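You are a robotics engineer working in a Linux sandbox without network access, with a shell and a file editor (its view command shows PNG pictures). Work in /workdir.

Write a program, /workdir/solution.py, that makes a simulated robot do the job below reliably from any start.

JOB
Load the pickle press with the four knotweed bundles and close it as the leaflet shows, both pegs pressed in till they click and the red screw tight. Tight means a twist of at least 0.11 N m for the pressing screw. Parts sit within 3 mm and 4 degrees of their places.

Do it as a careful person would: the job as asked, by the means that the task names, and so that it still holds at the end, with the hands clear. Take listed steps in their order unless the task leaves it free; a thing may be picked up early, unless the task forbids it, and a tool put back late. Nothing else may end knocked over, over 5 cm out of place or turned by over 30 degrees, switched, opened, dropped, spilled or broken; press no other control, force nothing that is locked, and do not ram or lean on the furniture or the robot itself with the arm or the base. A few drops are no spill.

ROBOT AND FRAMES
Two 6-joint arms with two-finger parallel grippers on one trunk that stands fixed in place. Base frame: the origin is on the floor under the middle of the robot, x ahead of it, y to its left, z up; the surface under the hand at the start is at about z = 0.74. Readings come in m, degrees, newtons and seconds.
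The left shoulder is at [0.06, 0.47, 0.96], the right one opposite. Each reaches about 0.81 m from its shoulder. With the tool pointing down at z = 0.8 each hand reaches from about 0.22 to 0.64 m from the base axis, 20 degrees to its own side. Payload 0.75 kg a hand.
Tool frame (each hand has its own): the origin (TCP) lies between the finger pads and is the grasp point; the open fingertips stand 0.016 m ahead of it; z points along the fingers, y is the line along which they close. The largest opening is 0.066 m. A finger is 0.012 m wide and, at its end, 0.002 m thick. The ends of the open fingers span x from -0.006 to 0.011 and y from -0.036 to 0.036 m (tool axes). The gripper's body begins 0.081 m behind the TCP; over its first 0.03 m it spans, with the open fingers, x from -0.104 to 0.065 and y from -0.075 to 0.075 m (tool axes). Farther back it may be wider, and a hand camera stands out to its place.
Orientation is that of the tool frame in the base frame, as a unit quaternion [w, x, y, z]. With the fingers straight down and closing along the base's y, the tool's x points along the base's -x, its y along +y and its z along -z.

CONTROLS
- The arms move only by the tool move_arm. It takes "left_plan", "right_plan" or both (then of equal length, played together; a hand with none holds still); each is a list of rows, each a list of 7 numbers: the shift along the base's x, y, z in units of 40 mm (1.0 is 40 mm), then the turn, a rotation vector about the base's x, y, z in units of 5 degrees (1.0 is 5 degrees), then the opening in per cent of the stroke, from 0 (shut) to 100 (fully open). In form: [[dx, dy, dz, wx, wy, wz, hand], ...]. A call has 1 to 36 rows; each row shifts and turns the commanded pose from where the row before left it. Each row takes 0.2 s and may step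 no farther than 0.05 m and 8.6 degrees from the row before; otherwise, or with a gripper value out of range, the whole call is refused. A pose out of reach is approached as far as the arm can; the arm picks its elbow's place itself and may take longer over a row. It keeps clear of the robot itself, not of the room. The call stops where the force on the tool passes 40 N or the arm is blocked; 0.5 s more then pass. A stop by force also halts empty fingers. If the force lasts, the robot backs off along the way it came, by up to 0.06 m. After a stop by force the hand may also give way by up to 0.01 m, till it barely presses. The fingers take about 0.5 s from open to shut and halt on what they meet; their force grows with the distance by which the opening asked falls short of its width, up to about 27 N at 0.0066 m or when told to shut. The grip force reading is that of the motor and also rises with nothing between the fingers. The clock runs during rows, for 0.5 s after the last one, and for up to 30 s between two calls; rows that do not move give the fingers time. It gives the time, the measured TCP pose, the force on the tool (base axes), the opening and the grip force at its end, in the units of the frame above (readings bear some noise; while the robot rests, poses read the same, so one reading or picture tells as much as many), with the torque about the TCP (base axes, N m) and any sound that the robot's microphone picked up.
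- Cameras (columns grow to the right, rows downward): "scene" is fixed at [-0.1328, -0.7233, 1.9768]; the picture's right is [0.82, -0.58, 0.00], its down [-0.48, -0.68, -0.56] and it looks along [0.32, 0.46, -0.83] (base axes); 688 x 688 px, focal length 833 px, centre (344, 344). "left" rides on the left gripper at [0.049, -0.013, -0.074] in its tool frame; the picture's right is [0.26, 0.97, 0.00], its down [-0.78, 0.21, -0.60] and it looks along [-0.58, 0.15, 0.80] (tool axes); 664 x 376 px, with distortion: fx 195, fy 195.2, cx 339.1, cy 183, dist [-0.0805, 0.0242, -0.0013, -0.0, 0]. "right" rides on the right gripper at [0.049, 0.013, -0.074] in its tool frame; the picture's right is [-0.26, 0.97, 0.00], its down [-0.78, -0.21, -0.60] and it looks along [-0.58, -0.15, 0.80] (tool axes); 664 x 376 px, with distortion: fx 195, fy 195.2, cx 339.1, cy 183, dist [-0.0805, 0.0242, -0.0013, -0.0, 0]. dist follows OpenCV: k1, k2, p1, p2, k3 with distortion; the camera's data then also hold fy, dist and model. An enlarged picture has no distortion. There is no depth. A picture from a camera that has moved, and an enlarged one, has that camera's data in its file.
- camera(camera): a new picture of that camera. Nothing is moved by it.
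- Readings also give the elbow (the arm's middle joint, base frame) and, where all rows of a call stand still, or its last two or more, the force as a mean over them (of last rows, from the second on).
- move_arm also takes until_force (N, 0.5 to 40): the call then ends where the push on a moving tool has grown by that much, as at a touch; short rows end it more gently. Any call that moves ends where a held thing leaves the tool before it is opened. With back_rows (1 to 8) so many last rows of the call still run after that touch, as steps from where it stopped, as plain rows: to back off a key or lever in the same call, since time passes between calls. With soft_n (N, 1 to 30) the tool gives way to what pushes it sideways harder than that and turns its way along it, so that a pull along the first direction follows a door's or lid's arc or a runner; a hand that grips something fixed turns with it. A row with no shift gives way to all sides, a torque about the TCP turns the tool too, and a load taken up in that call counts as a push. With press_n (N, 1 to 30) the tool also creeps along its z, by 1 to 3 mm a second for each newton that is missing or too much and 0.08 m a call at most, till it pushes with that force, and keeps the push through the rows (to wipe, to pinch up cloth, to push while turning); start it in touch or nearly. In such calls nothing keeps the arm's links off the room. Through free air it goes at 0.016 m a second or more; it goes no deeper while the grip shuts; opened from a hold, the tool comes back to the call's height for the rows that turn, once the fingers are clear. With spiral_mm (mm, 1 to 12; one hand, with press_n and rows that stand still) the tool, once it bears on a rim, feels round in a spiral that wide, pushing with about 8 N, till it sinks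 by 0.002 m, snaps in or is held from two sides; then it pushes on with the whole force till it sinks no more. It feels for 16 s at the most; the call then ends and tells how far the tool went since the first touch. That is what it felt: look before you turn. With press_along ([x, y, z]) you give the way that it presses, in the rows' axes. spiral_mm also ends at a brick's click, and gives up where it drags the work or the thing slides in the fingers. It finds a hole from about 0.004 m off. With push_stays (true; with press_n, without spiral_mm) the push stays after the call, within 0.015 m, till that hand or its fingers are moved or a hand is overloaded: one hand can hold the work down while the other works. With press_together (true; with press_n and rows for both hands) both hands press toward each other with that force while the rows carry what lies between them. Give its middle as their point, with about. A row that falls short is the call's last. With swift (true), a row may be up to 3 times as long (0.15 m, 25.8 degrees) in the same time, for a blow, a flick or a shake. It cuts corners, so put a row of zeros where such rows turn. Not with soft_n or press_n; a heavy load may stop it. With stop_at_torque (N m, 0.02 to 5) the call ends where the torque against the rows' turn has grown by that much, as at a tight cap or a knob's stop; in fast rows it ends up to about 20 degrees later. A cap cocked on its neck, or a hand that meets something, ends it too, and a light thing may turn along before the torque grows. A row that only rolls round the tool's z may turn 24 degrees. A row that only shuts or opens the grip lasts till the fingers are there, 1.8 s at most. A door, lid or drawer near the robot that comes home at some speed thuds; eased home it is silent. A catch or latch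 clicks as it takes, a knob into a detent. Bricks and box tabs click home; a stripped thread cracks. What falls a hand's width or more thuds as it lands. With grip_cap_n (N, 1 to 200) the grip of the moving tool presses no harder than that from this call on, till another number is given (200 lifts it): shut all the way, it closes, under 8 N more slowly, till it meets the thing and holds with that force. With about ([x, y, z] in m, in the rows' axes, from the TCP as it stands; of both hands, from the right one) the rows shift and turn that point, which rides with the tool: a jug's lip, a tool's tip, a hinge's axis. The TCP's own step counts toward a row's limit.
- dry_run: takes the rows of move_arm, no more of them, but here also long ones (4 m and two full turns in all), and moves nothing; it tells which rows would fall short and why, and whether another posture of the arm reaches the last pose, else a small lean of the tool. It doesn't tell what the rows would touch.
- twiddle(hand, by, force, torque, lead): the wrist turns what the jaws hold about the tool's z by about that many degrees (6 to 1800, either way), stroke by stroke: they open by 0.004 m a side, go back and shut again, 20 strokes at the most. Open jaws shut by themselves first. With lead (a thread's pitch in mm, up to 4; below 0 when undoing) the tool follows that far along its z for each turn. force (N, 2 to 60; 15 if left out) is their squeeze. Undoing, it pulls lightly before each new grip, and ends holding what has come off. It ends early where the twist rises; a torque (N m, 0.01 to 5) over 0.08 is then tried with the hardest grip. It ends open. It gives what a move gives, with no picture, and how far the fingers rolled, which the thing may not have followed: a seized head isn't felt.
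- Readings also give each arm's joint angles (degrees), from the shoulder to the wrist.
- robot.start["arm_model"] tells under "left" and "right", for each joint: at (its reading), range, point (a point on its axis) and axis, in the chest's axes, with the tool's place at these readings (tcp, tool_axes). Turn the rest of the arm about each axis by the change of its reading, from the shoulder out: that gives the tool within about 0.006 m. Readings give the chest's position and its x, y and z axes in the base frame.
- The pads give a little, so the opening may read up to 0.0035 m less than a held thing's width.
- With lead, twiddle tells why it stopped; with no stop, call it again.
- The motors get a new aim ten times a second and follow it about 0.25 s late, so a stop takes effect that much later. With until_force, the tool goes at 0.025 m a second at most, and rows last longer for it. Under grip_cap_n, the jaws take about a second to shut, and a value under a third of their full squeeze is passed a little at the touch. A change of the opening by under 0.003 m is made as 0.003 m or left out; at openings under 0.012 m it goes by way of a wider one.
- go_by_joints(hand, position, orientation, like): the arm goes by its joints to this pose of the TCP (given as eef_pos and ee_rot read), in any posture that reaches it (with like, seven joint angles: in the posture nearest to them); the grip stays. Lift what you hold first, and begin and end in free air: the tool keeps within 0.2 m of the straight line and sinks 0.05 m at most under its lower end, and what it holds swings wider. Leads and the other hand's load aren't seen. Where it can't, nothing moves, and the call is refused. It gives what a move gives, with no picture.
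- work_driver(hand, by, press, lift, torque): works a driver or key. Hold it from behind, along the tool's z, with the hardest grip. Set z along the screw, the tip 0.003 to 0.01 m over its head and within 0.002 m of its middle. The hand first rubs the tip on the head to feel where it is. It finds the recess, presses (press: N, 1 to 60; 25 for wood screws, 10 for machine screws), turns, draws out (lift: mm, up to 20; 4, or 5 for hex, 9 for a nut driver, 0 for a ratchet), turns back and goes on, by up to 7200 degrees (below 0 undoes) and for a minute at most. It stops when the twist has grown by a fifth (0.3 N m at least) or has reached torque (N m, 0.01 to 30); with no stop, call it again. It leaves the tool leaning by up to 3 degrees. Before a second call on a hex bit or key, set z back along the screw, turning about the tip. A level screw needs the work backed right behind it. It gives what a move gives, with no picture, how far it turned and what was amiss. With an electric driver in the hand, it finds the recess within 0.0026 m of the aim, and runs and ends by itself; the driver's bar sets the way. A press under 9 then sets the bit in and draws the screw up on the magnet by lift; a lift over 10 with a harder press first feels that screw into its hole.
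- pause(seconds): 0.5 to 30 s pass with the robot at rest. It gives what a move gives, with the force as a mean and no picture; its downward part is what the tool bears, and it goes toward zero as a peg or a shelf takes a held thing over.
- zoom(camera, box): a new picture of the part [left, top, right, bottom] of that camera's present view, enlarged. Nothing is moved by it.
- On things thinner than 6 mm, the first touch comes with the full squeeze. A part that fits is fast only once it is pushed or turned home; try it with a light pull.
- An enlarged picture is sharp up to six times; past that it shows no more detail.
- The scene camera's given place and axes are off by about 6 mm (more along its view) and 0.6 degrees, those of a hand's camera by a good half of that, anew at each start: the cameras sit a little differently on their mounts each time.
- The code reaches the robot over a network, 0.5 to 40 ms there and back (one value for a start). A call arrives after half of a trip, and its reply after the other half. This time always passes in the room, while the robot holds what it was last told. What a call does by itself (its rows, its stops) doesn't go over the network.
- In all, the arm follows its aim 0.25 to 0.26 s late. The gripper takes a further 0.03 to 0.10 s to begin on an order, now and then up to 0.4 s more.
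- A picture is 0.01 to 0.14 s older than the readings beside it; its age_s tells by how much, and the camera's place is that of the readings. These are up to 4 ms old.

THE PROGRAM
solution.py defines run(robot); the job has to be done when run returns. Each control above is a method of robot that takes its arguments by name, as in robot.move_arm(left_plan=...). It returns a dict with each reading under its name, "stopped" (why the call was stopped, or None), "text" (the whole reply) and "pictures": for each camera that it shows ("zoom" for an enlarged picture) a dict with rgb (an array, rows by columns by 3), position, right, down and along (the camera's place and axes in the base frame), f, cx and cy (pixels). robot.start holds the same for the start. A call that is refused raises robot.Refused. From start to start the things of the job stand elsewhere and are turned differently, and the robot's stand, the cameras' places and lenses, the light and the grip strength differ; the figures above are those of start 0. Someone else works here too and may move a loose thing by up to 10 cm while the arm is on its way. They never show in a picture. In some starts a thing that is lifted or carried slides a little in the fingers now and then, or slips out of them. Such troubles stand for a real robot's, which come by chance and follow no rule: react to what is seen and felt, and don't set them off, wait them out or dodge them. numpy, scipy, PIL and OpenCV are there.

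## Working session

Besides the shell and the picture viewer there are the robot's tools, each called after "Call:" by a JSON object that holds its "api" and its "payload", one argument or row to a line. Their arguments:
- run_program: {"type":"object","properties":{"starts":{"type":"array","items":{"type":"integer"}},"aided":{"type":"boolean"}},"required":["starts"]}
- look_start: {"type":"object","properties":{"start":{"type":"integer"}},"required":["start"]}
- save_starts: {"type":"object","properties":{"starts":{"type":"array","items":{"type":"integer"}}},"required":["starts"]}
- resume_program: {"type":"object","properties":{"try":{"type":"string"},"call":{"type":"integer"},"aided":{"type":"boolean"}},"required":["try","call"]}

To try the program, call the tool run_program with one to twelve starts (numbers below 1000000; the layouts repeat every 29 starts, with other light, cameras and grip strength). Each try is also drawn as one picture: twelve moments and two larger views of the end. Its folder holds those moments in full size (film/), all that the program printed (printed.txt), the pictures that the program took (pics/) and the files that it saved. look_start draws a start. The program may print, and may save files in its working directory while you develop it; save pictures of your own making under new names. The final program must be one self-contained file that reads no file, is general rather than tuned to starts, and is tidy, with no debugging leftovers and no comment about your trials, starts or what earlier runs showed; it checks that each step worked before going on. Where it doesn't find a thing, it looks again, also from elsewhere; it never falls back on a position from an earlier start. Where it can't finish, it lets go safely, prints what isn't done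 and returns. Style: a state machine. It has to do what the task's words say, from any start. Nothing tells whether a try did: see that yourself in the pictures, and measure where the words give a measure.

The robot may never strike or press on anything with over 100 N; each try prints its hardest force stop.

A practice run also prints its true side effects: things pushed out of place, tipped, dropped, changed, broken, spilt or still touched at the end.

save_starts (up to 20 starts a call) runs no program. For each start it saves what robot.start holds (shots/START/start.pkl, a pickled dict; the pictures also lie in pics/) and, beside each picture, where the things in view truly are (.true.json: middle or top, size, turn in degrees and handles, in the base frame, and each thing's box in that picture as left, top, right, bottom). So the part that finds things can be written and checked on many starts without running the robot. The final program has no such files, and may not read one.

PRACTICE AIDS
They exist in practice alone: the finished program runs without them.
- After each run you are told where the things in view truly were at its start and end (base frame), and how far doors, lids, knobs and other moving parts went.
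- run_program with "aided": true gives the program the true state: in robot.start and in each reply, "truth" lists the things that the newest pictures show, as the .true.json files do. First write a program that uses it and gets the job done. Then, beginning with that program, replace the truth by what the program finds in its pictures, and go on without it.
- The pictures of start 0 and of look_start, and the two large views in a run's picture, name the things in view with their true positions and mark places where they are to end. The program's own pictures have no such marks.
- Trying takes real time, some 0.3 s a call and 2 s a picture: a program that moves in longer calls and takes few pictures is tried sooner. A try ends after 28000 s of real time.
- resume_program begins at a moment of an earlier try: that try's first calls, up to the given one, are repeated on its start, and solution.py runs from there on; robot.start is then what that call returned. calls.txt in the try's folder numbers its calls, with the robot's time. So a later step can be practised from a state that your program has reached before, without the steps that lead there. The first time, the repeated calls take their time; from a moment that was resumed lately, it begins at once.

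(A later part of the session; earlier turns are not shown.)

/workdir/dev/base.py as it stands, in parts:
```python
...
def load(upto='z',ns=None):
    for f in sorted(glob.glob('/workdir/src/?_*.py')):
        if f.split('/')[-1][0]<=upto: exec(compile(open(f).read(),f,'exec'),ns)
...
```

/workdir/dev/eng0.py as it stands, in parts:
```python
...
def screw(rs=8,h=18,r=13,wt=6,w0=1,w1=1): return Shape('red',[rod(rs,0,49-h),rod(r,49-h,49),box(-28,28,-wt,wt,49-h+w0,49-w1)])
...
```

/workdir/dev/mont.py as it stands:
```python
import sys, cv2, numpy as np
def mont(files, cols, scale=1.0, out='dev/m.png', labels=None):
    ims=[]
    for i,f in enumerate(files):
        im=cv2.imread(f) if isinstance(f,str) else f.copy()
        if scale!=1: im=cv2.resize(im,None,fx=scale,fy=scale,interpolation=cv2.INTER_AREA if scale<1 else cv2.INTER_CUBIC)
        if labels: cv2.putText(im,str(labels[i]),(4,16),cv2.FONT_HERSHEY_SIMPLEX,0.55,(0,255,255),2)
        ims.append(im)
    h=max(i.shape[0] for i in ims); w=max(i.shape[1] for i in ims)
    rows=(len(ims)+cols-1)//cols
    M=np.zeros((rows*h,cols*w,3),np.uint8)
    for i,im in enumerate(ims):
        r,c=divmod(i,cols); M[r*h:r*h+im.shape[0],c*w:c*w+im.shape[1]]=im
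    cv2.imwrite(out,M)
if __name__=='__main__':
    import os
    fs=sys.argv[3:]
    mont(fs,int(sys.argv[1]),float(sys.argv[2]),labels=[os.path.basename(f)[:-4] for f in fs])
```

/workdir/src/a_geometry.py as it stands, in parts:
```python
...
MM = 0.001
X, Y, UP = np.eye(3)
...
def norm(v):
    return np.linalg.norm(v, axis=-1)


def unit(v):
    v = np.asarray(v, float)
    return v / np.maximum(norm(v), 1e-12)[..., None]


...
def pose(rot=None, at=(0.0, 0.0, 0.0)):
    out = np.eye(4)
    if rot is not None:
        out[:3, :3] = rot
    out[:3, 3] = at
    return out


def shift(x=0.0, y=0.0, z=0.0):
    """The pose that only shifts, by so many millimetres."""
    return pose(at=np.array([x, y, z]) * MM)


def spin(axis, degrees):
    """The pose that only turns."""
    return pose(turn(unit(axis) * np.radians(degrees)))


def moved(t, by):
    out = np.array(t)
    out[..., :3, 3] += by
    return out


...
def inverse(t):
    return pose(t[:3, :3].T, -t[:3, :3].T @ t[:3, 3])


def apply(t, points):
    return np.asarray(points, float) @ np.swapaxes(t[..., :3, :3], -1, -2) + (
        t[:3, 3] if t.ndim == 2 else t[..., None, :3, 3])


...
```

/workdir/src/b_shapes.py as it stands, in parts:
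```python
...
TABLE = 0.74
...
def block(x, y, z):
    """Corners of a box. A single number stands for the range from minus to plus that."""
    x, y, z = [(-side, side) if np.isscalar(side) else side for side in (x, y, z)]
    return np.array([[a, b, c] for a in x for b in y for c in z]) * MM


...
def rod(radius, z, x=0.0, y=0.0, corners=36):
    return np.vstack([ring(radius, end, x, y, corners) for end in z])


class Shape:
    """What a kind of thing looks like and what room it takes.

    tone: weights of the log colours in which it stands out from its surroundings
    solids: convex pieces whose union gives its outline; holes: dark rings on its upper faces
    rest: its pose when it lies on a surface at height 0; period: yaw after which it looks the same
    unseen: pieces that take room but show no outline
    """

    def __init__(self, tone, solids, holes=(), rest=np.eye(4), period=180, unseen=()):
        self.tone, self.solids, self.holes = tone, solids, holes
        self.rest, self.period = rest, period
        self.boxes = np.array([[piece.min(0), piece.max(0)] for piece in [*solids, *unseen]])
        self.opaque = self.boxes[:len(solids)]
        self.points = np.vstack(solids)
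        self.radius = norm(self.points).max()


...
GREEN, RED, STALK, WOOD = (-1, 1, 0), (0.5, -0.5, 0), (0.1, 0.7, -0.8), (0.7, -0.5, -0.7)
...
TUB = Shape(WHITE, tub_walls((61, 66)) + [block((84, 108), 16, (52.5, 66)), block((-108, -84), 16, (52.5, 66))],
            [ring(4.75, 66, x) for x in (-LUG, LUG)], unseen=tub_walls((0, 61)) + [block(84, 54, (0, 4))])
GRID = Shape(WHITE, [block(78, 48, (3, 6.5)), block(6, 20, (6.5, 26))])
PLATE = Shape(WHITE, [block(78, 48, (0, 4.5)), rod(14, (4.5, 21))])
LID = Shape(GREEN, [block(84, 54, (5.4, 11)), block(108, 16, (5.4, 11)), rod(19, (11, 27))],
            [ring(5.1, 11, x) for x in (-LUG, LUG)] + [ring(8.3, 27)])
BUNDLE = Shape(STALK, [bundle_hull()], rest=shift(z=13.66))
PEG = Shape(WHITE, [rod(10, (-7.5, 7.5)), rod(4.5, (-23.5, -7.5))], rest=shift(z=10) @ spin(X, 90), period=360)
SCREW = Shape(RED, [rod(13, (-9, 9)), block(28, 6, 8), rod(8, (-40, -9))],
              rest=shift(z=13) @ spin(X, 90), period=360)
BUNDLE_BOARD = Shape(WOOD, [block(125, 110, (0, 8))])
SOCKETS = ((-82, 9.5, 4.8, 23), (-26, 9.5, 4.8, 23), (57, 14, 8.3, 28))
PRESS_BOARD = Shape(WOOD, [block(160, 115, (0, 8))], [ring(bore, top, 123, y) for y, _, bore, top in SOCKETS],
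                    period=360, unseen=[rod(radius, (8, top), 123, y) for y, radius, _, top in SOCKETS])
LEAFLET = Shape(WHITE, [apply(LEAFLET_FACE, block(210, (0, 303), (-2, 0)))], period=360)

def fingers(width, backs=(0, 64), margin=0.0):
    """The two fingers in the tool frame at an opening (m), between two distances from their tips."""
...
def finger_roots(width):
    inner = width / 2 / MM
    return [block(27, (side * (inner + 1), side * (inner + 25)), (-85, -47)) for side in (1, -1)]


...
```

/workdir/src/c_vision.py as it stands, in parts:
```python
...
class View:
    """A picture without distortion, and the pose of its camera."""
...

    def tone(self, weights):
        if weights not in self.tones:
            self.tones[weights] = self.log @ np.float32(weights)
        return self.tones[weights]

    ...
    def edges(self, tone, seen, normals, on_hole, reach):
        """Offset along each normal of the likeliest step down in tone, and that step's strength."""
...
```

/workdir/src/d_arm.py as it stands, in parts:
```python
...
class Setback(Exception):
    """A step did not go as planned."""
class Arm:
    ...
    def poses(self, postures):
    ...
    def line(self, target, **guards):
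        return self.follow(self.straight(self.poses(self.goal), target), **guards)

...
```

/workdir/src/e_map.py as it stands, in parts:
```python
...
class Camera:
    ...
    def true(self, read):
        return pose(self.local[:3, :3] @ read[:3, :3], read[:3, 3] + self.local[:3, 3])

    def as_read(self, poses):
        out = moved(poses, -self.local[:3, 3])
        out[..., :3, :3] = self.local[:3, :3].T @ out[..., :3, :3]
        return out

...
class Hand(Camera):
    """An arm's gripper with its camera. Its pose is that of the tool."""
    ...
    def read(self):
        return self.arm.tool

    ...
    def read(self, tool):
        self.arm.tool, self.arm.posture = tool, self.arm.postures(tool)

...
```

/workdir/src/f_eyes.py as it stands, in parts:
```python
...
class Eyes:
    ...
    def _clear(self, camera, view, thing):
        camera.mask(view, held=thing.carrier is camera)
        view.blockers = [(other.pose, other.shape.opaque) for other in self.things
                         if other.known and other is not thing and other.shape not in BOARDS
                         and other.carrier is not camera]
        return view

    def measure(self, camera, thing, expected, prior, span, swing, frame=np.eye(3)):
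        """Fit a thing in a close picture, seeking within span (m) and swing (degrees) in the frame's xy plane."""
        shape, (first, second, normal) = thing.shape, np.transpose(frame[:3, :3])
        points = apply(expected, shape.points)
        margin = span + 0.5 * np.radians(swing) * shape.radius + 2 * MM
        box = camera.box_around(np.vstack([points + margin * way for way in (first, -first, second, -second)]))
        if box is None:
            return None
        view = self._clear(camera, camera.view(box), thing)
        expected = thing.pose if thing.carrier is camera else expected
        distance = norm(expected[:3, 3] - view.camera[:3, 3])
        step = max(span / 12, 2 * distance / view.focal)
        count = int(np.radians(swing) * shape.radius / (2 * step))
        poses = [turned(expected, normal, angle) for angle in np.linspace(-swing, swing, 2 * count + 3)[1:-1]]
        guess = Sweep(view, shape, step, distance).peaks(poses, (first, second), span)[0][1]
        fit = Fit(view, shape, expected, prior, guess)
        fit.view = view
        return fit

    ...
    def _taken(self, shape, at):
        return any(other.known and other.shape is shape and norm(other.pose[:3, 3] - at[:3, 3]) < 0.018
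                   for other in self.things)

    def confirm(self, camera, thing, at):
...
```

```bash
cd /workdir && cat $(ls -d runs/* | tail -1)/dev.txt
```

```text
[4 2] calib left True [-2.   -1.26 -1.58  0.18 -0.36 -0.37]
[9 8] calib right True [-0.21  0.45 -1.02 -0.26 -0.08  0.38]
[15 11] cands [0.57 0.54 0.49 0.48 0.47 0.46 0.46 0.45] t 7
[16 11]  measure scene leaflet span 35/4 match 0.98 shown 1.00 surp 1.1 [-7.4 -4.8  7.9  0.6  0.4  0.8] err [-4.4 14.2  7.4] yaw 0.9
[16 11] confirm leaflet True [0.69 0.02 0.74]
[16 11] cands [0.48 0.43 0.4  0.37 0.36 0.36 0.35 0.35] t 8
[17 11]  measure scene bboard span 21/4 match 0.82 shown 1.00 surp 1.1 [  0.2 -11.5  -6.1  -0.4  -0.3  -1.6] err [-3.7  3.6 -6.1] yaw 0.2
[17 11] confirm bboard True [0.39 0.3  0.74]
[17 11] cands [0.53 0.36 0.34 0.33 0.33 0.33 0.32 0.31] t 9
[18 11]  measure scene pboard span 24/4 match 0.93 shown 1.00 surp 0.3 [ 0.4 -8.3  1.1  0.   0.1 -0.4] err [-2.8  4.2  1.1] yaw 0.4
[18 11] confirm pboard True [ 0.41 -0.28  0.74]
[18 11] cands [0.55 0.32 0.3 ] t 12
[19 11]  measure scene tub span 18/4 match 1.00 shown 1.00 surp 0.7 [-0.2 -6.1  3.7 -0.1 -0.2  0.9] err [-5.4  3.1  3.7] yaw 0.9
[19 11] confirm tub True [ 0.4  -0.02  0.74]
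[19 11] cands [0.7  0.35 0.34 0.28] t 14
[20 11]  measure scene lid span 17/4 match 0.99 shown 1.00 surp 0.4 [ -3.7 -10.3   2.    0.1  -0.    0.4] err [-3.9  4.   2.5] yaw 0.4
[20 11] confirm lid True [ 0.41 -0.29  0.74]
[20 11] cands [0.78 0.59 0.49 0.45 0.45 0.41 0.41 0.41] t 16
[21 11]  measure scene grid span 15/4 match 0.99 shown 1.00 surp 0.3 [ 0.2 -7.6 -2.1 -0.2 -0.2  0.3] err [  28.2 -333.5   -3.1] yaw 63.3
[21 11] confirm grid False [ 0.41 -0.18  0.74]
[22 11]  measure scene grid span 15/4 match 0.96 shown 0.95 surp 1.8 [ -2.5 -16.    2.8   4.4   0.    2.7] err [-8.   4.   0.8] yaw 0.4
[22 11] confirm grid True [0.37 0.17 0.74]
[22 11] cands [0.79 0.58 0.46 0.46 0.46 0.41 0.41 0.41] t 18
[23 11]  measure scene plate span 15/4 match 1.00 shown 1.00 surp 0.7 [-2.6 -6.8 -5.4 -0.5 -0.4  0.3] err [-2.6  6.4 -5.3] yaw 0.3
[23 11] confirm plate True [ 0.41 -0.18  0.74]
[23 11] cands [0.46] t 22
[24 11]  measure scene screw span 11/15 match 0.37 shown 1.00 surp 1.1 [-2.9 -6.3 -2.4  6.2  2.2 -0.1] err [-1.4  4.2 -2.6] yaw 3.1
[24 11] confirm screw False [ 0.43 -0.43  0.76]
[24 11] cands [0.49 0.43 0.4  0.4  0.38 0.35 0.34 0.33] t 26
[25 11]  measure scene bundle0 span 12/15 match 0.78 shown 0.95 surp 1.3 [ 1.3 -1.9 -6.9  0.  -0.2 -0.3] err [-4.4 11.9 -7.3] yaw 0.3
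[25 11] confirm bundle0 True [0.54 0.19 0.76]
[26 11]  measure scene bundle1 span 12/15 match 0.78 shown 1.00 surp 1.7 [ 1.2 -6.9 -2.7  0.3  9.7  4.8] err [-6.4 12.5 -4.1] yaw 2.6
[26 11] confirm bundle1 True [0.51 0.35 0.76]
[27 11]  measure scene bundle2 span 12/15 match 0.75 shown 1.00 surp 1.0 [-3.  -8.2 -5.1 -0.1  0.1 -2. ] err [-6.8 13.  -5.5] yaw 0.2
[27 11] confirm bundle2 True [0.41 0.37 0.76]
[28 11]  measure scene bundle3 span 12/15 match 0.62 shown 1.00 surp 0.3 [ -3.6 -11.7  -0.2  -0.1  -0.    0.4] err [-8.4  8.7 -0.6] yaw 0.4
[28 11] confirm bundle3 False [0.36 0.37 0.76]
[29 11]  measure scene bundle3 span 12/15 match 0.00 shown 0.28 surp 0.0 [ 0.  0.  0. -0. -0.  0.] err [-9.9 30.8 -0.3] yaw 0.6
[29 11] confirm bundle3 False [0.54 0.21 0.76]
[30 11]  measure scene bundle3 span 12/15 match 0.09 shown 0.31 surp 0.4 [19.8  1.5  0.2  0.4 -0.3  7.9] err [-4.8 18.8 -1.2] yaw 5.9
[30 11] confirm bundle3 False [0.49 0.35 0.76]
[30 11] cands [0.61 0.48 0.44 0.44 0.41 0.41 0.41 0.38] t 31
[31 11]  measure scene peg0 span 10/15 match 0.82 shown 1.00 surp 0.1 [ 0.6 -2.6 -0.6 -0.  -0.  -1.1] err [ 3.6  0.4 -0.6] yaw -89.8
[31 11] confirm peg0 True [ 0.62 -0.48  0.75]
[32 11]  measure scene peg1 span 10/15 match 0.76 shown 1.00 surp 0.3 [-0.6 -2.7 -0.9 -0.  -0.1  1.8] err [ 5.4  3.3 -0.9] yaw 89.8
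[32 11] confirm peg1 True [ 0.48 -0.51  0.75]
[32 11] leaflet err [-2.8 12.4 -0.5] yaw 0.9
[32 11] bboard err [-7.7  8.7 -0. ] yaw 0.1
[32 11] pboard err [-3.9  6.3  0. ] yaw 0.4
[32 11] tub err [-5.7  7.4  0. ] yaw 0.8
[32 11] lid err [-3.7  6.5  0.5] yaw 0.4
[32 11] grid err [-7.2  9.  -1.7] yaw 0.3
[32 11] plate err [-4.5  7.2  0.5] yaw 0.3
[32 11] bundle0 err [-6.1 10.1 -0.4] yaw 0.3
[32 11] bundle1 err [-6.1 13.2 -2.3] yaw 2.5
[32 11] bundle2 err [-8.  10.4 -0.4] yaw 0.2
[32 11] peg0 err [ 3.2  0.2 -0. ] yaw -89.8
[32 11] peg1 err [ 4.8  3.2 -0. ] yaw 89.8
```

```bash
cd /workdir && D=$(ls -d runs/* | tail -1); python3 dev/mont.py 3 0.85 $D/v/002[4-8]* $D/v/0031*
```

```text
(no output)
```

View /workdir/dev/m.png

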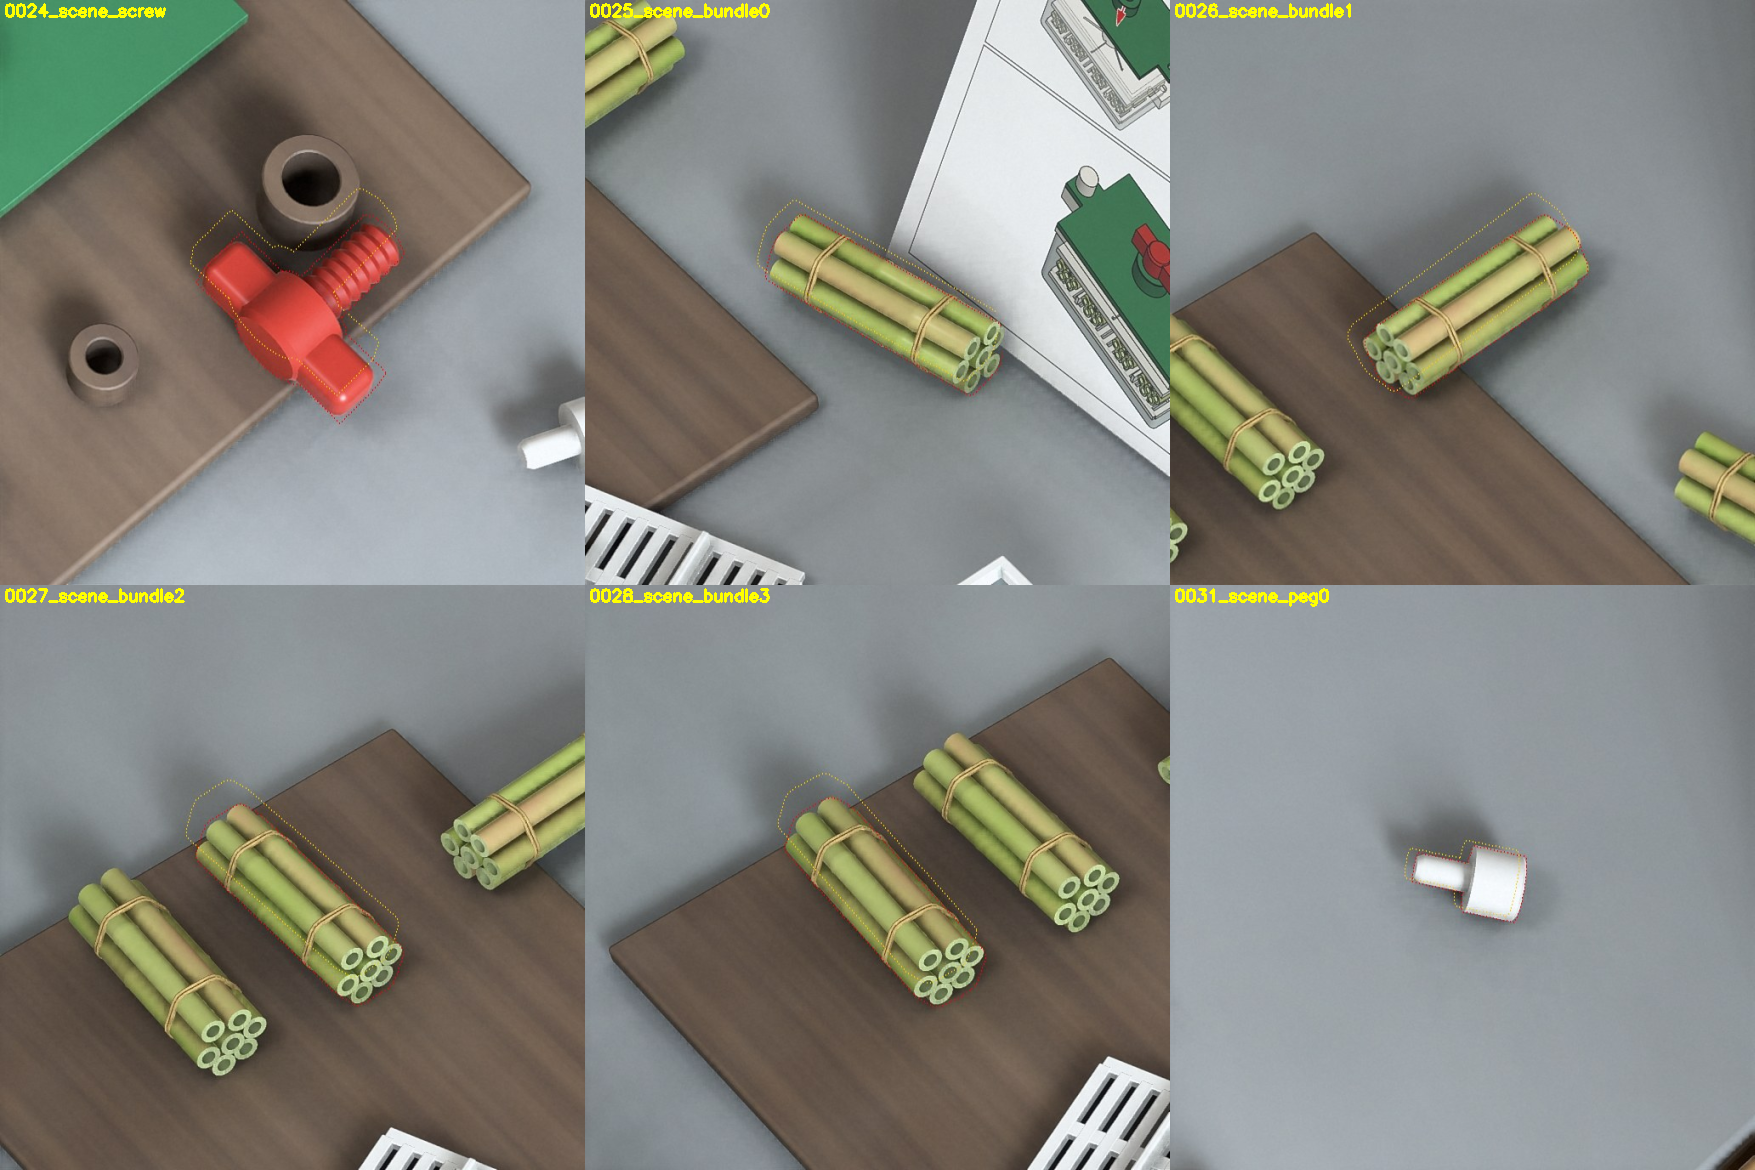

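```bash
cd /workdir && python3 - <<'E'
s=open('src/b_shapes.py').read()
s=s.replace('''    unseen: pieces that take room but show no outline
''','''    unseen: pieces that take room but show no outline; grain: the finest detail worth a pixel
''').replace("period=180, unseen=()):","period=180, unseen=(), grain=0.2):").replace("self.rest, self.period = rest, period","self.rest, self.period, self.grain = rest, period, grain * MM")
s=s.replace("rest=shift(z=13.66))","rest=shift(z=13.66), grain=0.5)")
s=s.replace('''SCREW = Shape(RED, [rod(13, (-9, 9)), block(28, 6, 8), rod(8, (-40, -9))],
              rest=shift(z=13) @ spin(X, 90), period=360)''','''SCREW = Shape(RED, [rod(13, (-9, 9)), rounded((28, 6, 8), 2), rod(7.5, (-40, -9))],
              rest=shift(z=13) @ spin(X, 90), period=360, grain=0.4)''')
s=s.replace('''class Shape:''','''def rounded(halves, radius):
    """A box with rounded edges."""
    ways = unit([way for way in np.ndindex(3, 3, 3) if any(way)])
    octant = np.subtract(halves, radius) + radius * ways
    return np.vstack([octant * signs for signs in block(1, 1, 1)])


class Shape:''')
s=s.replace("rest=shift(z=10) @ spin(X, 90), period=360)","\n            rest=shift(z=10) @ spin(X, 90), period=360, grain=0.25)").replace("(-23.5, -7.5))], \n","(-23.5, -7.5))],\n")
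s=s.replace("[block(125, 110, (0, 8))])","[block(125, 110, (0, 8))], grain=0.8)").replace("for y, radius, _, top in SOCKETS])","for y, radius, _, top in SOCKETS], grain=0.8)")
s=s.replace("(-2, 0)))], period=360)","(-2, 0)))], period=360, grain=1.5)")
open('src/b_shapes.py','w').write(s)
s=open('src/c_vision.py').read()
s=s.replace('''    def tone(self, weights):''','''    def coarser(self, focal):
        """This view scaled down so that its focal length is at most the given one."""
        if focal >= self.focal:
            return self
        scale = focal / self.focal
        rgb = cv2.resize(self.rgb, None, fx=scale, fy=scale, interpolation=cv2.INTER_AREA)
        return View(rgb, focal, (self.centre + 0.5) * scale - 0.5, self.camera)

    def tone(self, weights):''')
open('src/c_vision.py','w').write(s)
s=open('src/f_eyes.py').read()
s=s.replace('''        view = self._clear(camera, camera.view(box), thing)
        expected = thing.pose if thing.carrier is camera else expected
        distance = norm(expected[:3, 3] - view.camera[:3, 3])
''','''        view = camera.view(box)
        expected = thing.pose if thing.carrier is camera else expected
        distance = norm(expected[:3, 3] - view.camera[:3, 3])
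        view = self._clear(camera, view.coarser(distance / shape.grain), thing)
''')
s=s.replace('''        return any(other.known and other.shape is shape and norm(other.pose[:3, 3] - at[:3, 3]) < 0.018
                   for other in self.things)
''','''        return any(other.known and other.shape is shape and box_distance(other.pose, shape.boxes, at[:3, 3]) < 3 * MM
                   for other in self.things)
''')
open('src/f_eyes.py','w').write(s)
s=open('src/a_geometry.py').read()
s+='''

def box_distance(at, boxes, points):
    """Distance from each point to the nearest of some boxes (low and high corners in the frame at)."""
    local = (np.asarray(points, np.float32) - np.float32(at[:3, 3])) @ np.float32(at[:3, :3])
    nearest = np.inf
    for low, high in np.float32(boxes):
        beyond = np.maximum(low - local, local - high)
        nearest = np.minimum(nearest, norm(np.maximum(beyond, 0)) + np.minimum(beyond.max(-1), 0))
    return nearest
'''
open('src/a_geometry.py','w').write(s)
E
cat > src/g_planner.py <<'E'


# ---------------------------------------------------------------- grasps and ways

DOWN = spin(Y, 180)


class Grasp:
    """A way to hold a shape: the tool's pose in the shape's frame, the width held and the opening to come with.

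    The fingers pinch at spot (mm), back mm from their tips. They start out pointing down and closing along
    the shape's y; yaw turns them, roll tips them sideways and lean swings them about their closing line.
    """

    def __init__(self, spot, back, width, opening, yaw=0, lean=0, roll=0, cost=0.0):
        self.tool = (shift(*spot) @ spin(UP, yaw) @ DOWN @ spin(X, roll) @ spin(Y, lean)
                     @ shift(-2.6, 0, back - 16))
        self.width, self.opening = width * MM, opening * MM
        self.lean, self.roll = lean, roll
        self.cost = cost


def flat_grasps(spot, back, width, opening, yaws):
    return [Grasp(spot, back, width, opening, yaw, lean, cost=(lean / 30) ** 2 + 0.01 * max(lean, 0))
            for yaw in yaws for lean in range(-45, 46, 9)]


def bundle_grasps():
    """Across the middle, tipped sideways onto the flats, or upright and off the middle."""
    grasps = []
    for yaw in (90, -90):
        for lean in range(-48, 49, 8):
            cost = (lean / 30) ** 2
            grasps += [Grasp((0, 0, 0), 4, 27.3, 36, yaw, lean, roll, cost + 0.5) for roll in (-29, 29)]
            grasps += [Grasp((0, y, 0), 6, 30, 42, yaw, lean, cost=cost + abs(y) / 60) for y in (-30, 0, 30)]
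    return grasps


def stem_grasps(width, opening, yaws, back):
    """On the head of a peg or screw. Lean 0 is along its axis, and 90 across it with the stem on the camera's side."""
    return [Grasp((0, 0, 0), back, width, opening, yaw, -lean, cost=((lean - 54) / 20) ** 2 * (0 < lean < 80))
            for yaw in yaws for lean in (0, *range(48, 67, 3), *range(75, 136, 15), *range(-135, -44, 15))]


GRASPS = {
    TUB: [grasp for y in (-52, 52) for grasp in flat_grasps((0, y, 58), 12, 4, 26, (0, 180))],
    GRID: flat_grasps((0, 0, 19), 8, 12, 32, (90, -90)),
    PLATE: flat_grasps((0, 0, 15.5), 6, 28, 46, range(0, 360, 30)),
    LID: flat_grasps((0, 0, 20.5), 6, 38, 56, range(0, 360, 30)),
    BUNDLE: bundle_grasps(),
    PEG: stem_grasps(20, 34, (0, 180), 4),
    SCREW: stem_grasps(56, 66, (90, -90), 5),
}


def lattice(piece, spacing):
    """Points on the surface of a piece with eight corners in the order that block gives them."""
    corners = piece.reshape(2, 2, 2, 3)
    counts = [int(norm(np.diff(corners, axis=axis)).max() / spacing) + 2 for axis in range(3)]
    shares = np.stack(np.meshgrid(*[np.linspace(0, 1, count) for count in counts]), -1).reshape(-1, 3)
    shares = shares[((shares == 0) | (shares == 1)).any(1)]
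    weights = np.stack([1 - shares, shares], 1)
    return np.einsum("ni,nj,nk,ijkd->nd", weights[..., 0], weights[..., 1], weights[..., 2], corners)


HAND_BODY = [block(24, 75, (-125, -81)), block((-104, 65), 30, (-111, -81)),
             block((-135, 65), 36, (-160, -111)), block(45, 45, (-230, -160))]
HAND_POINTS = np.vstack([lattice(piece, 22 * MM) for piece in HAND_BODY])
BODY_MARGIN = 5 * MM


def finger_points(opening):
    pieces = [piece.reshape(2, 2, 2, 3).swapaxes(0, 2) for piece in fingers(opening, (0, 24))]
    coarse = [piece.reshape(2, 2, 2, 3) for piece in fingers(opening, (24, 56))] + finger_roots(opening)
    return np.vstack([lattice(piece, 6 * MM) for piece in pieces] + [lattice(piece, 12 * MM) for piece in coarse])


def shape_points(shape):
    return np.vstack([lattice(block(*box.T / MM), 15 * MM) for box in shape.boxes])


def stalk_distance(at, points):
    """Distance from points to a bundle."""
    local = apply(inverse(at), points.reshape(-1, 3)).reshape(points.shape)
    across = np.max([abs(local[..., 0] * np.cos(a) + local[..., 2] * np.sin(a))
                     for a in np.radians((30, 90, 150))], axis=0)
    return np.maximum(np.maximum(across - 13.7 * MM, norm(local[..., ::2]) - 15 * MM), abs(local[..., 1]) - 45 * MM)


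class Room:
    """What the hands have to keep clear of: the table and some shapes at their poses."""

    def __init__(self, obstacles):
        self.obstacles = obstacles

    def distance(self, points):
        """The least distance of each set of points (the last but one axis) from anything."""
        nearest = points[..., 2] - TABLE
        for shape, at in self.obstacles:
            close = norm(points - at[:3, 3]) < shape.radius + 0.04
            if close.any():
                found = (stalk_distance(at, points[close]) if shape is BUNDLE
                         else box_distance(at, shape.boxes, points[close]))
                nearest[close] = np.minimum(nearest[close], found)
        return nearest.min(-1)

    def clearance(self, tools, opening, load=None):
        """The least gap at each of some tool poses; load holds the points of a held thing in the tool frame."""
        points = finger_points(opening) if load is None else np.vstack([finger_points(opening), load])
        return np.minimum(self.distance(apply(tools, points)), self.distance(apply(tools, HAND_POINTS)) - BODY_MARGIN)


def backed(tools, mm):
    return tools @ shift(z=-mm)


def raised(tools, mm):
    return moved(tools, UP * mm * MM)


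def strain(hand, tools, lift=30):
    """How awkward some tool poses and the ways to them are for an arm; infinite where it cannot do them."""
    postures = hand.arm.postures(hand.as_read(np.stack([tools, backed(tools, 45), raised(tools, lift)])))
    slack = hand.arm.slack(postures).min(0)
    swing = np.nan_to_num(np.ptp(postures, axis=0).max(-1), nan=99)
    return np.where((slack > 0) & (swing < 45), 3 * np.exp(-np.maximum(slack, 0) / 8), np.inf)


def crowding(gaps):
    return np.where(gaps > -1.5 * MM, 2 * np.exp(-np.maximum(gaps, -2 * MM) / (2.5 * MM)), np.inf)


def pick_cost(room, tool, grasp):
    return crowding(room.clearance(np.array([backed(tool, mm) for mm in (0, 10, 25)]), grasp.opening).min())


def place_cost(room, tool, grasp):
    held = room.clearance(np.array([raised(tool, mm) for mm in (0, 15, 35)]), grasp.width)
    freed = room.clearance(np.array([backed(tool, mm) for mm in (0, 12, 30)]), grasp.width + RELEASE)
    return crowding(min(held.min(), freed.min() + 1.5 * MM))


RELEASE = 5 * MM


class Plan:
    """One hand takes a thing with a grasp and puts it at a goal pose."""

    def __init__(self, hand, grasp, goal, cost):
        self.hand, self.grasp, self.goal, self.cost = hand, grasp, goal, cost


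def cheapest(bounds, extra, limit=400):
    """The index with the least sum of a cheap bound and a dear extra cost, and that sum."""
    best, least = None, np.inf
    for flat in np.argsort(bounds, axis=None)[:limit]:
        index = np.unravel_index(flat, bounds.shape)
        if not bounds[index] < least - 0.1:
            break
        cost = bounds[index] + extra(*index)
        if cost < least:
            best, least = index, cost
    return best, least


def plan_move(room, hands, shape, at, goals, lift=30):
    """The best plan to take a shape from where it is to one of the goals, or None. With at None, only the placing counts."""
    grasps = GRASPS[shape]
    tools = np.array([grasp.tool for grasp in grasps])
    takes = np.zeros((len(hands), len(grasps)))
    if at is not None:
        takes = np.array([strain(hand, at @ tools) for hand in hands])
        for index in np.flatnonzero(np.isfinite(takes).any(0)):
            takes[:, index] += pick_cost(room, at @ tools[index], grasps[index])
    puts = np.array([strain(hand, goals[:, None] @ tools, lift) for hand in hands])
    bounds = takes[:, None] + puts + [grasp.cost for grasp in grasps]
    index, cost = cheapest(bounds, lambda _, goal, g: place_cost(room, goals[goal] @ tools[g], grasps[g]))
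    return index and Plan(hands[index[0]], grasps[index[2]], goals[index[1]], cost)


def free_way(room, hand, target, load=None):
    """Postures that lead a hand to a target pose clear of everything, as low as that allows."""
    arm = hand.arm
    start, goal = arm.goal, arm.postures(hand.as_read(target))
    if arm.slack(goal) < -5:
        raise Setback(f"the {arm.side} arm cannot reach there")
    ends = arm.poses(np.array([start, goal]))
    opening = max(arm.width, arm.opening)
    needed = min(14 * MM, room.clearance(np.array([hand.true(end) for end in ends]), opening, load).min() - MM)
    inward = unit((arm.shoulder - ends[:, :3, 3]) * [1, 1, 0])
    for lift, pull in [(None, 0)] + [(lift, pull) for lift in (0, 0.025, 0.05, 0.09, 0.15) for pull in (0, 0.06, 0.14)]:
        corners = [start, goal]
        if lift is not None:
            rise = ends[:, 2, 3].max() + lift - ends[:, 2, 3]
            corners[1:1] = arm.postures(moved(ends, rise[:, None] * UP + pull * inward))
            if arm.slack(np.array(corners[1:3])).min() < -5:
                continue
        path = np.vstack([np.linspace(a, b, int((abs(b - a) * [3, 3, 2, 1, 1, 0.7]).max() / 7) + 2)
                          for a, b in zip(corners, corners[1:])])
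        if room.clearance(np.array([hand.true(tool) for tool in arm.poses(path)]), opening, load).min() >= needed:
            return corners[1:]
    raise Setback(f"the {arm.side} hand has no free way")
E
cat > dev/t5.py <<'E'
from base import *
class R:
    def __init__(s,n): s.start=pickle.load(open(f'shots/{n}/start.pkl','rb'))
hands=[Hand(R(0),s) for s in('left','right')]
print(len(HAND_POINTS),len(finger_points(.03)))
GZ=4
def goals(step,tub):
    flips=[spin(UP,0),spin(UP,180)]
    if step=='grid': return GRID,[shift(z=1)@f for f in flips],[],75
    if step[0]=='b':
        x=int(step[1:]); others=[(BUNDLE,tub@shift(o,0,21.2)) for o in(-60,60) if abs(x)<40]
        return BUNDLE,[shift(x,0,21.2)@f for f in flips],[(GRID,tub@shift(z=1))]+others,70
    if step=='plate': return PLATE,[shift(z=35)@f for f in flips],[],45
    lid=[(LID,tub@shift(z=60.6))]
    if step=='lid': return LID,[shift(z=60.6)@f for f in flips],[],25
    if step[:3]=='peg': return PEG,[shift(int(step[3:]),0,82)@spin(UP,a) for a in range(0,360,15)],lid,30
    if step=='screw': return SCREW,[shift(0,0,123)@spin(UP,a) for a in range(0,360,15)],lid,30
for xy in ((.42,.05),(.44,.1),(.40,0.0)):
  for yaw in range(0,180,30):
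    tub=moved(spin(UP,yaw),[*xy,TABLE]); out=[]
    t0=time.time()
    for step,h in (('grid',0),('b60',0),('b-60',0),('b23',0),('b-23',0),('plate',1),('lid',1),('peg96',1),('peg-96',1),('screw',1)):
        sh,G,obs,lift=goals(step,tub)
        p=plan_move(Room([(TUB,tub)]+obs),[hands[h]],sh,None,tub@np.array(G),lift)
        out.append('%s %.1f/%d'%(step,p.cost,p.grasp.lean) if p else step+' --')
    print(xy,yaw,' '.join(out),'%.1f'%(time.time()-t0))
E
python3 dev/t5.py
```

```text
496 456
(0.42, 0.05) 0 grid 0.7/-9 b60 1.7/0 b-60 2.6/8 b23 2.2/0 b-23 1.8/0 plate 1.3/-27 lid 1.2/-27 peg96 1.2/60 peg-96 0.5/60 screw 0.2/-54 1.9
(0.42, 0.05) 30 grid 0.6/-9 b60 1.9/-8 b-60 2.0/8 b23 1.9/0 b-23 1.8/0 plate 1.3/-27 lid 1.2/-27 peg96 2.0/-57 peg-96 0.5/45 screw 0.2/-54 1.8
(0.42, 0.05) 60 grid 0.6/-9 b60 2.1/8 b-60 1.8/-8 b23 1.8/0 b-23 2.0/0 plate 1.3/-27 lid 1.2/-27 peg96 2.1/-48 peg-96 0.4/0 screw 0.2/-54 1.8
(0.42, 0.05) 90 grid 0.7/-9 b60 3.1/8 b-60 1.6/0 b23 1.8/0 b-23 2.3/0 plate 1.3/-27 lid 1.2/-27 peg96 1.6/45 peg-96 0.5/60 screw 0.2/-54 2.1
(0.42, 0.05) 120 grid 0.9/0 b60 -- b-60 1.7/0 b23 1.9/0 b-23 2.9/0 plate 1.3/-27 lid 1.2/-27 peg96 1.0/-54 peg-96 0.5/60 screw 0.2/-54 2.6
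(0.42, 0.05) 150 grid 0.8/-9 b60 -- b-60 1.6/0 b23 1.8/0 b-23 2.7/0 plate 1.3/-27 lid 1.2/-27 peg96 0.7/45 peg-96 0.7/45 screw 0.2/-54 2.4
(0.44, 0.1) 0 grid 0.5/-9 b60 1.5/0 b-60 2.2/8 b23 1.9/0 b-23 1.7/0 plate 2.7/-36 lid 2.3/-36 peg96 2.7/-51 peg-96 0.7/45 screw 0.4/45 1.9
(0.44, 0.1) 30 grid 0.4/-9 b60 1.6/0 b-60 1.8/8 b23 1.8/0 b-23 1.7/0 plate 2.7/-36 lid 2.3/-36 peg96 -- peg-96 0.5/60 screw 0.4/45 1.4
(0.44, 0.1) 60 grid 0.4/-9 b60 1.8/8 b-60 1.7/0 b23 1.7/0 b-23 1.8/0 plate 2.7/-36 lid 2.3/-36 peg96 -- peg-96 0.5/60 screw 0.4/45 1.4
(0.44, 0.1) 90 grid 0.5/-9 b60 2.1/8 b-60 1.5/0 b23 1.7/0 b-23 1.9/0 plate 2.7/-36 lid 2.3/-36 peg96 -- peg-96 0.6/45 screw 0.4/45 1.7
(0.44, 0.1) 120 grid 0.5/0 b60 3.3/8 b-60 1.7/-8 b23 1.7/0 b-23 2.1/0 plate 2.7/-36 lid 2.3/-36 peg96 2.1/60 peg-96 0.7/60 screw 0.4/45 2.2
(0.44, 0.1) 150 grid 0.5/0 b60 3.4/8 b-60 1.7/8 b23 1.7/0 b-23 2.1/0 plate 2.7/-36 lid 2.3/-36 peg96 1.0/45 peg-96 1.2/45 screw 0.4/45 2.2
(0.4, 0.0) 0 grid 1.0/-18 b60 2.1/-8 b-60 4.1/8 b23 2.9/0 b-23 2.1/0 plate 0.6/-9 lid 0.5/-9 peg96 0.7/60 peg-96 0.3/0 screw 0.1/60 2.2
(0.4, 0.0) 30 grid 0.9/-18 b60 2.4/-8 b-60 2.5/8 b23 2.3/0 b-23 2.2/0 plate 0.6/-9 lid 0.5/-9 peg96 0.8/45 peg-96 0.2/0 screw 0.1/60 1.5
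(0.4, 0.0) 60 grid 0.9/-18 b60 3.2/8 b-60 2.1/-8 b23 2.1/0 b-23 2.6/0 plate 0.6/-9 lid 0.5/-9 peg96 1.0/-54 peg-96 0.2/0 screw 0.1/60 1.8
(0.4, 0.0) 90 grid 1.2/-18 b60 -- b-60 1.9/8 b23 2.1/0 b-23 3.6/8 plate 0.6/-9 lid 0.5/-9 peg96 0.8/45 peg-96 0.3/0 screw 0.1/60 2.4
(0.4, 0.0) 120 grid 2.0/-9 b60 -- b-60 1.8/0 b23 2.3/0 b-23 -- plate 0.6/-9 lid 0.5/-9 peg96 0.6/45 peg-96 0.5/45 screw 0.1/60 2.8
(0.4, 0.0) 150 grid 1.5/-9 b60 -- b-60 1.9/0 b23 2.2/0 b-23 4.3/8 plate 0.6/-9 lid 0.5/-9 peg96 0.5/60 peg-96 0.6/60 screw 0.1/60 2.6
```

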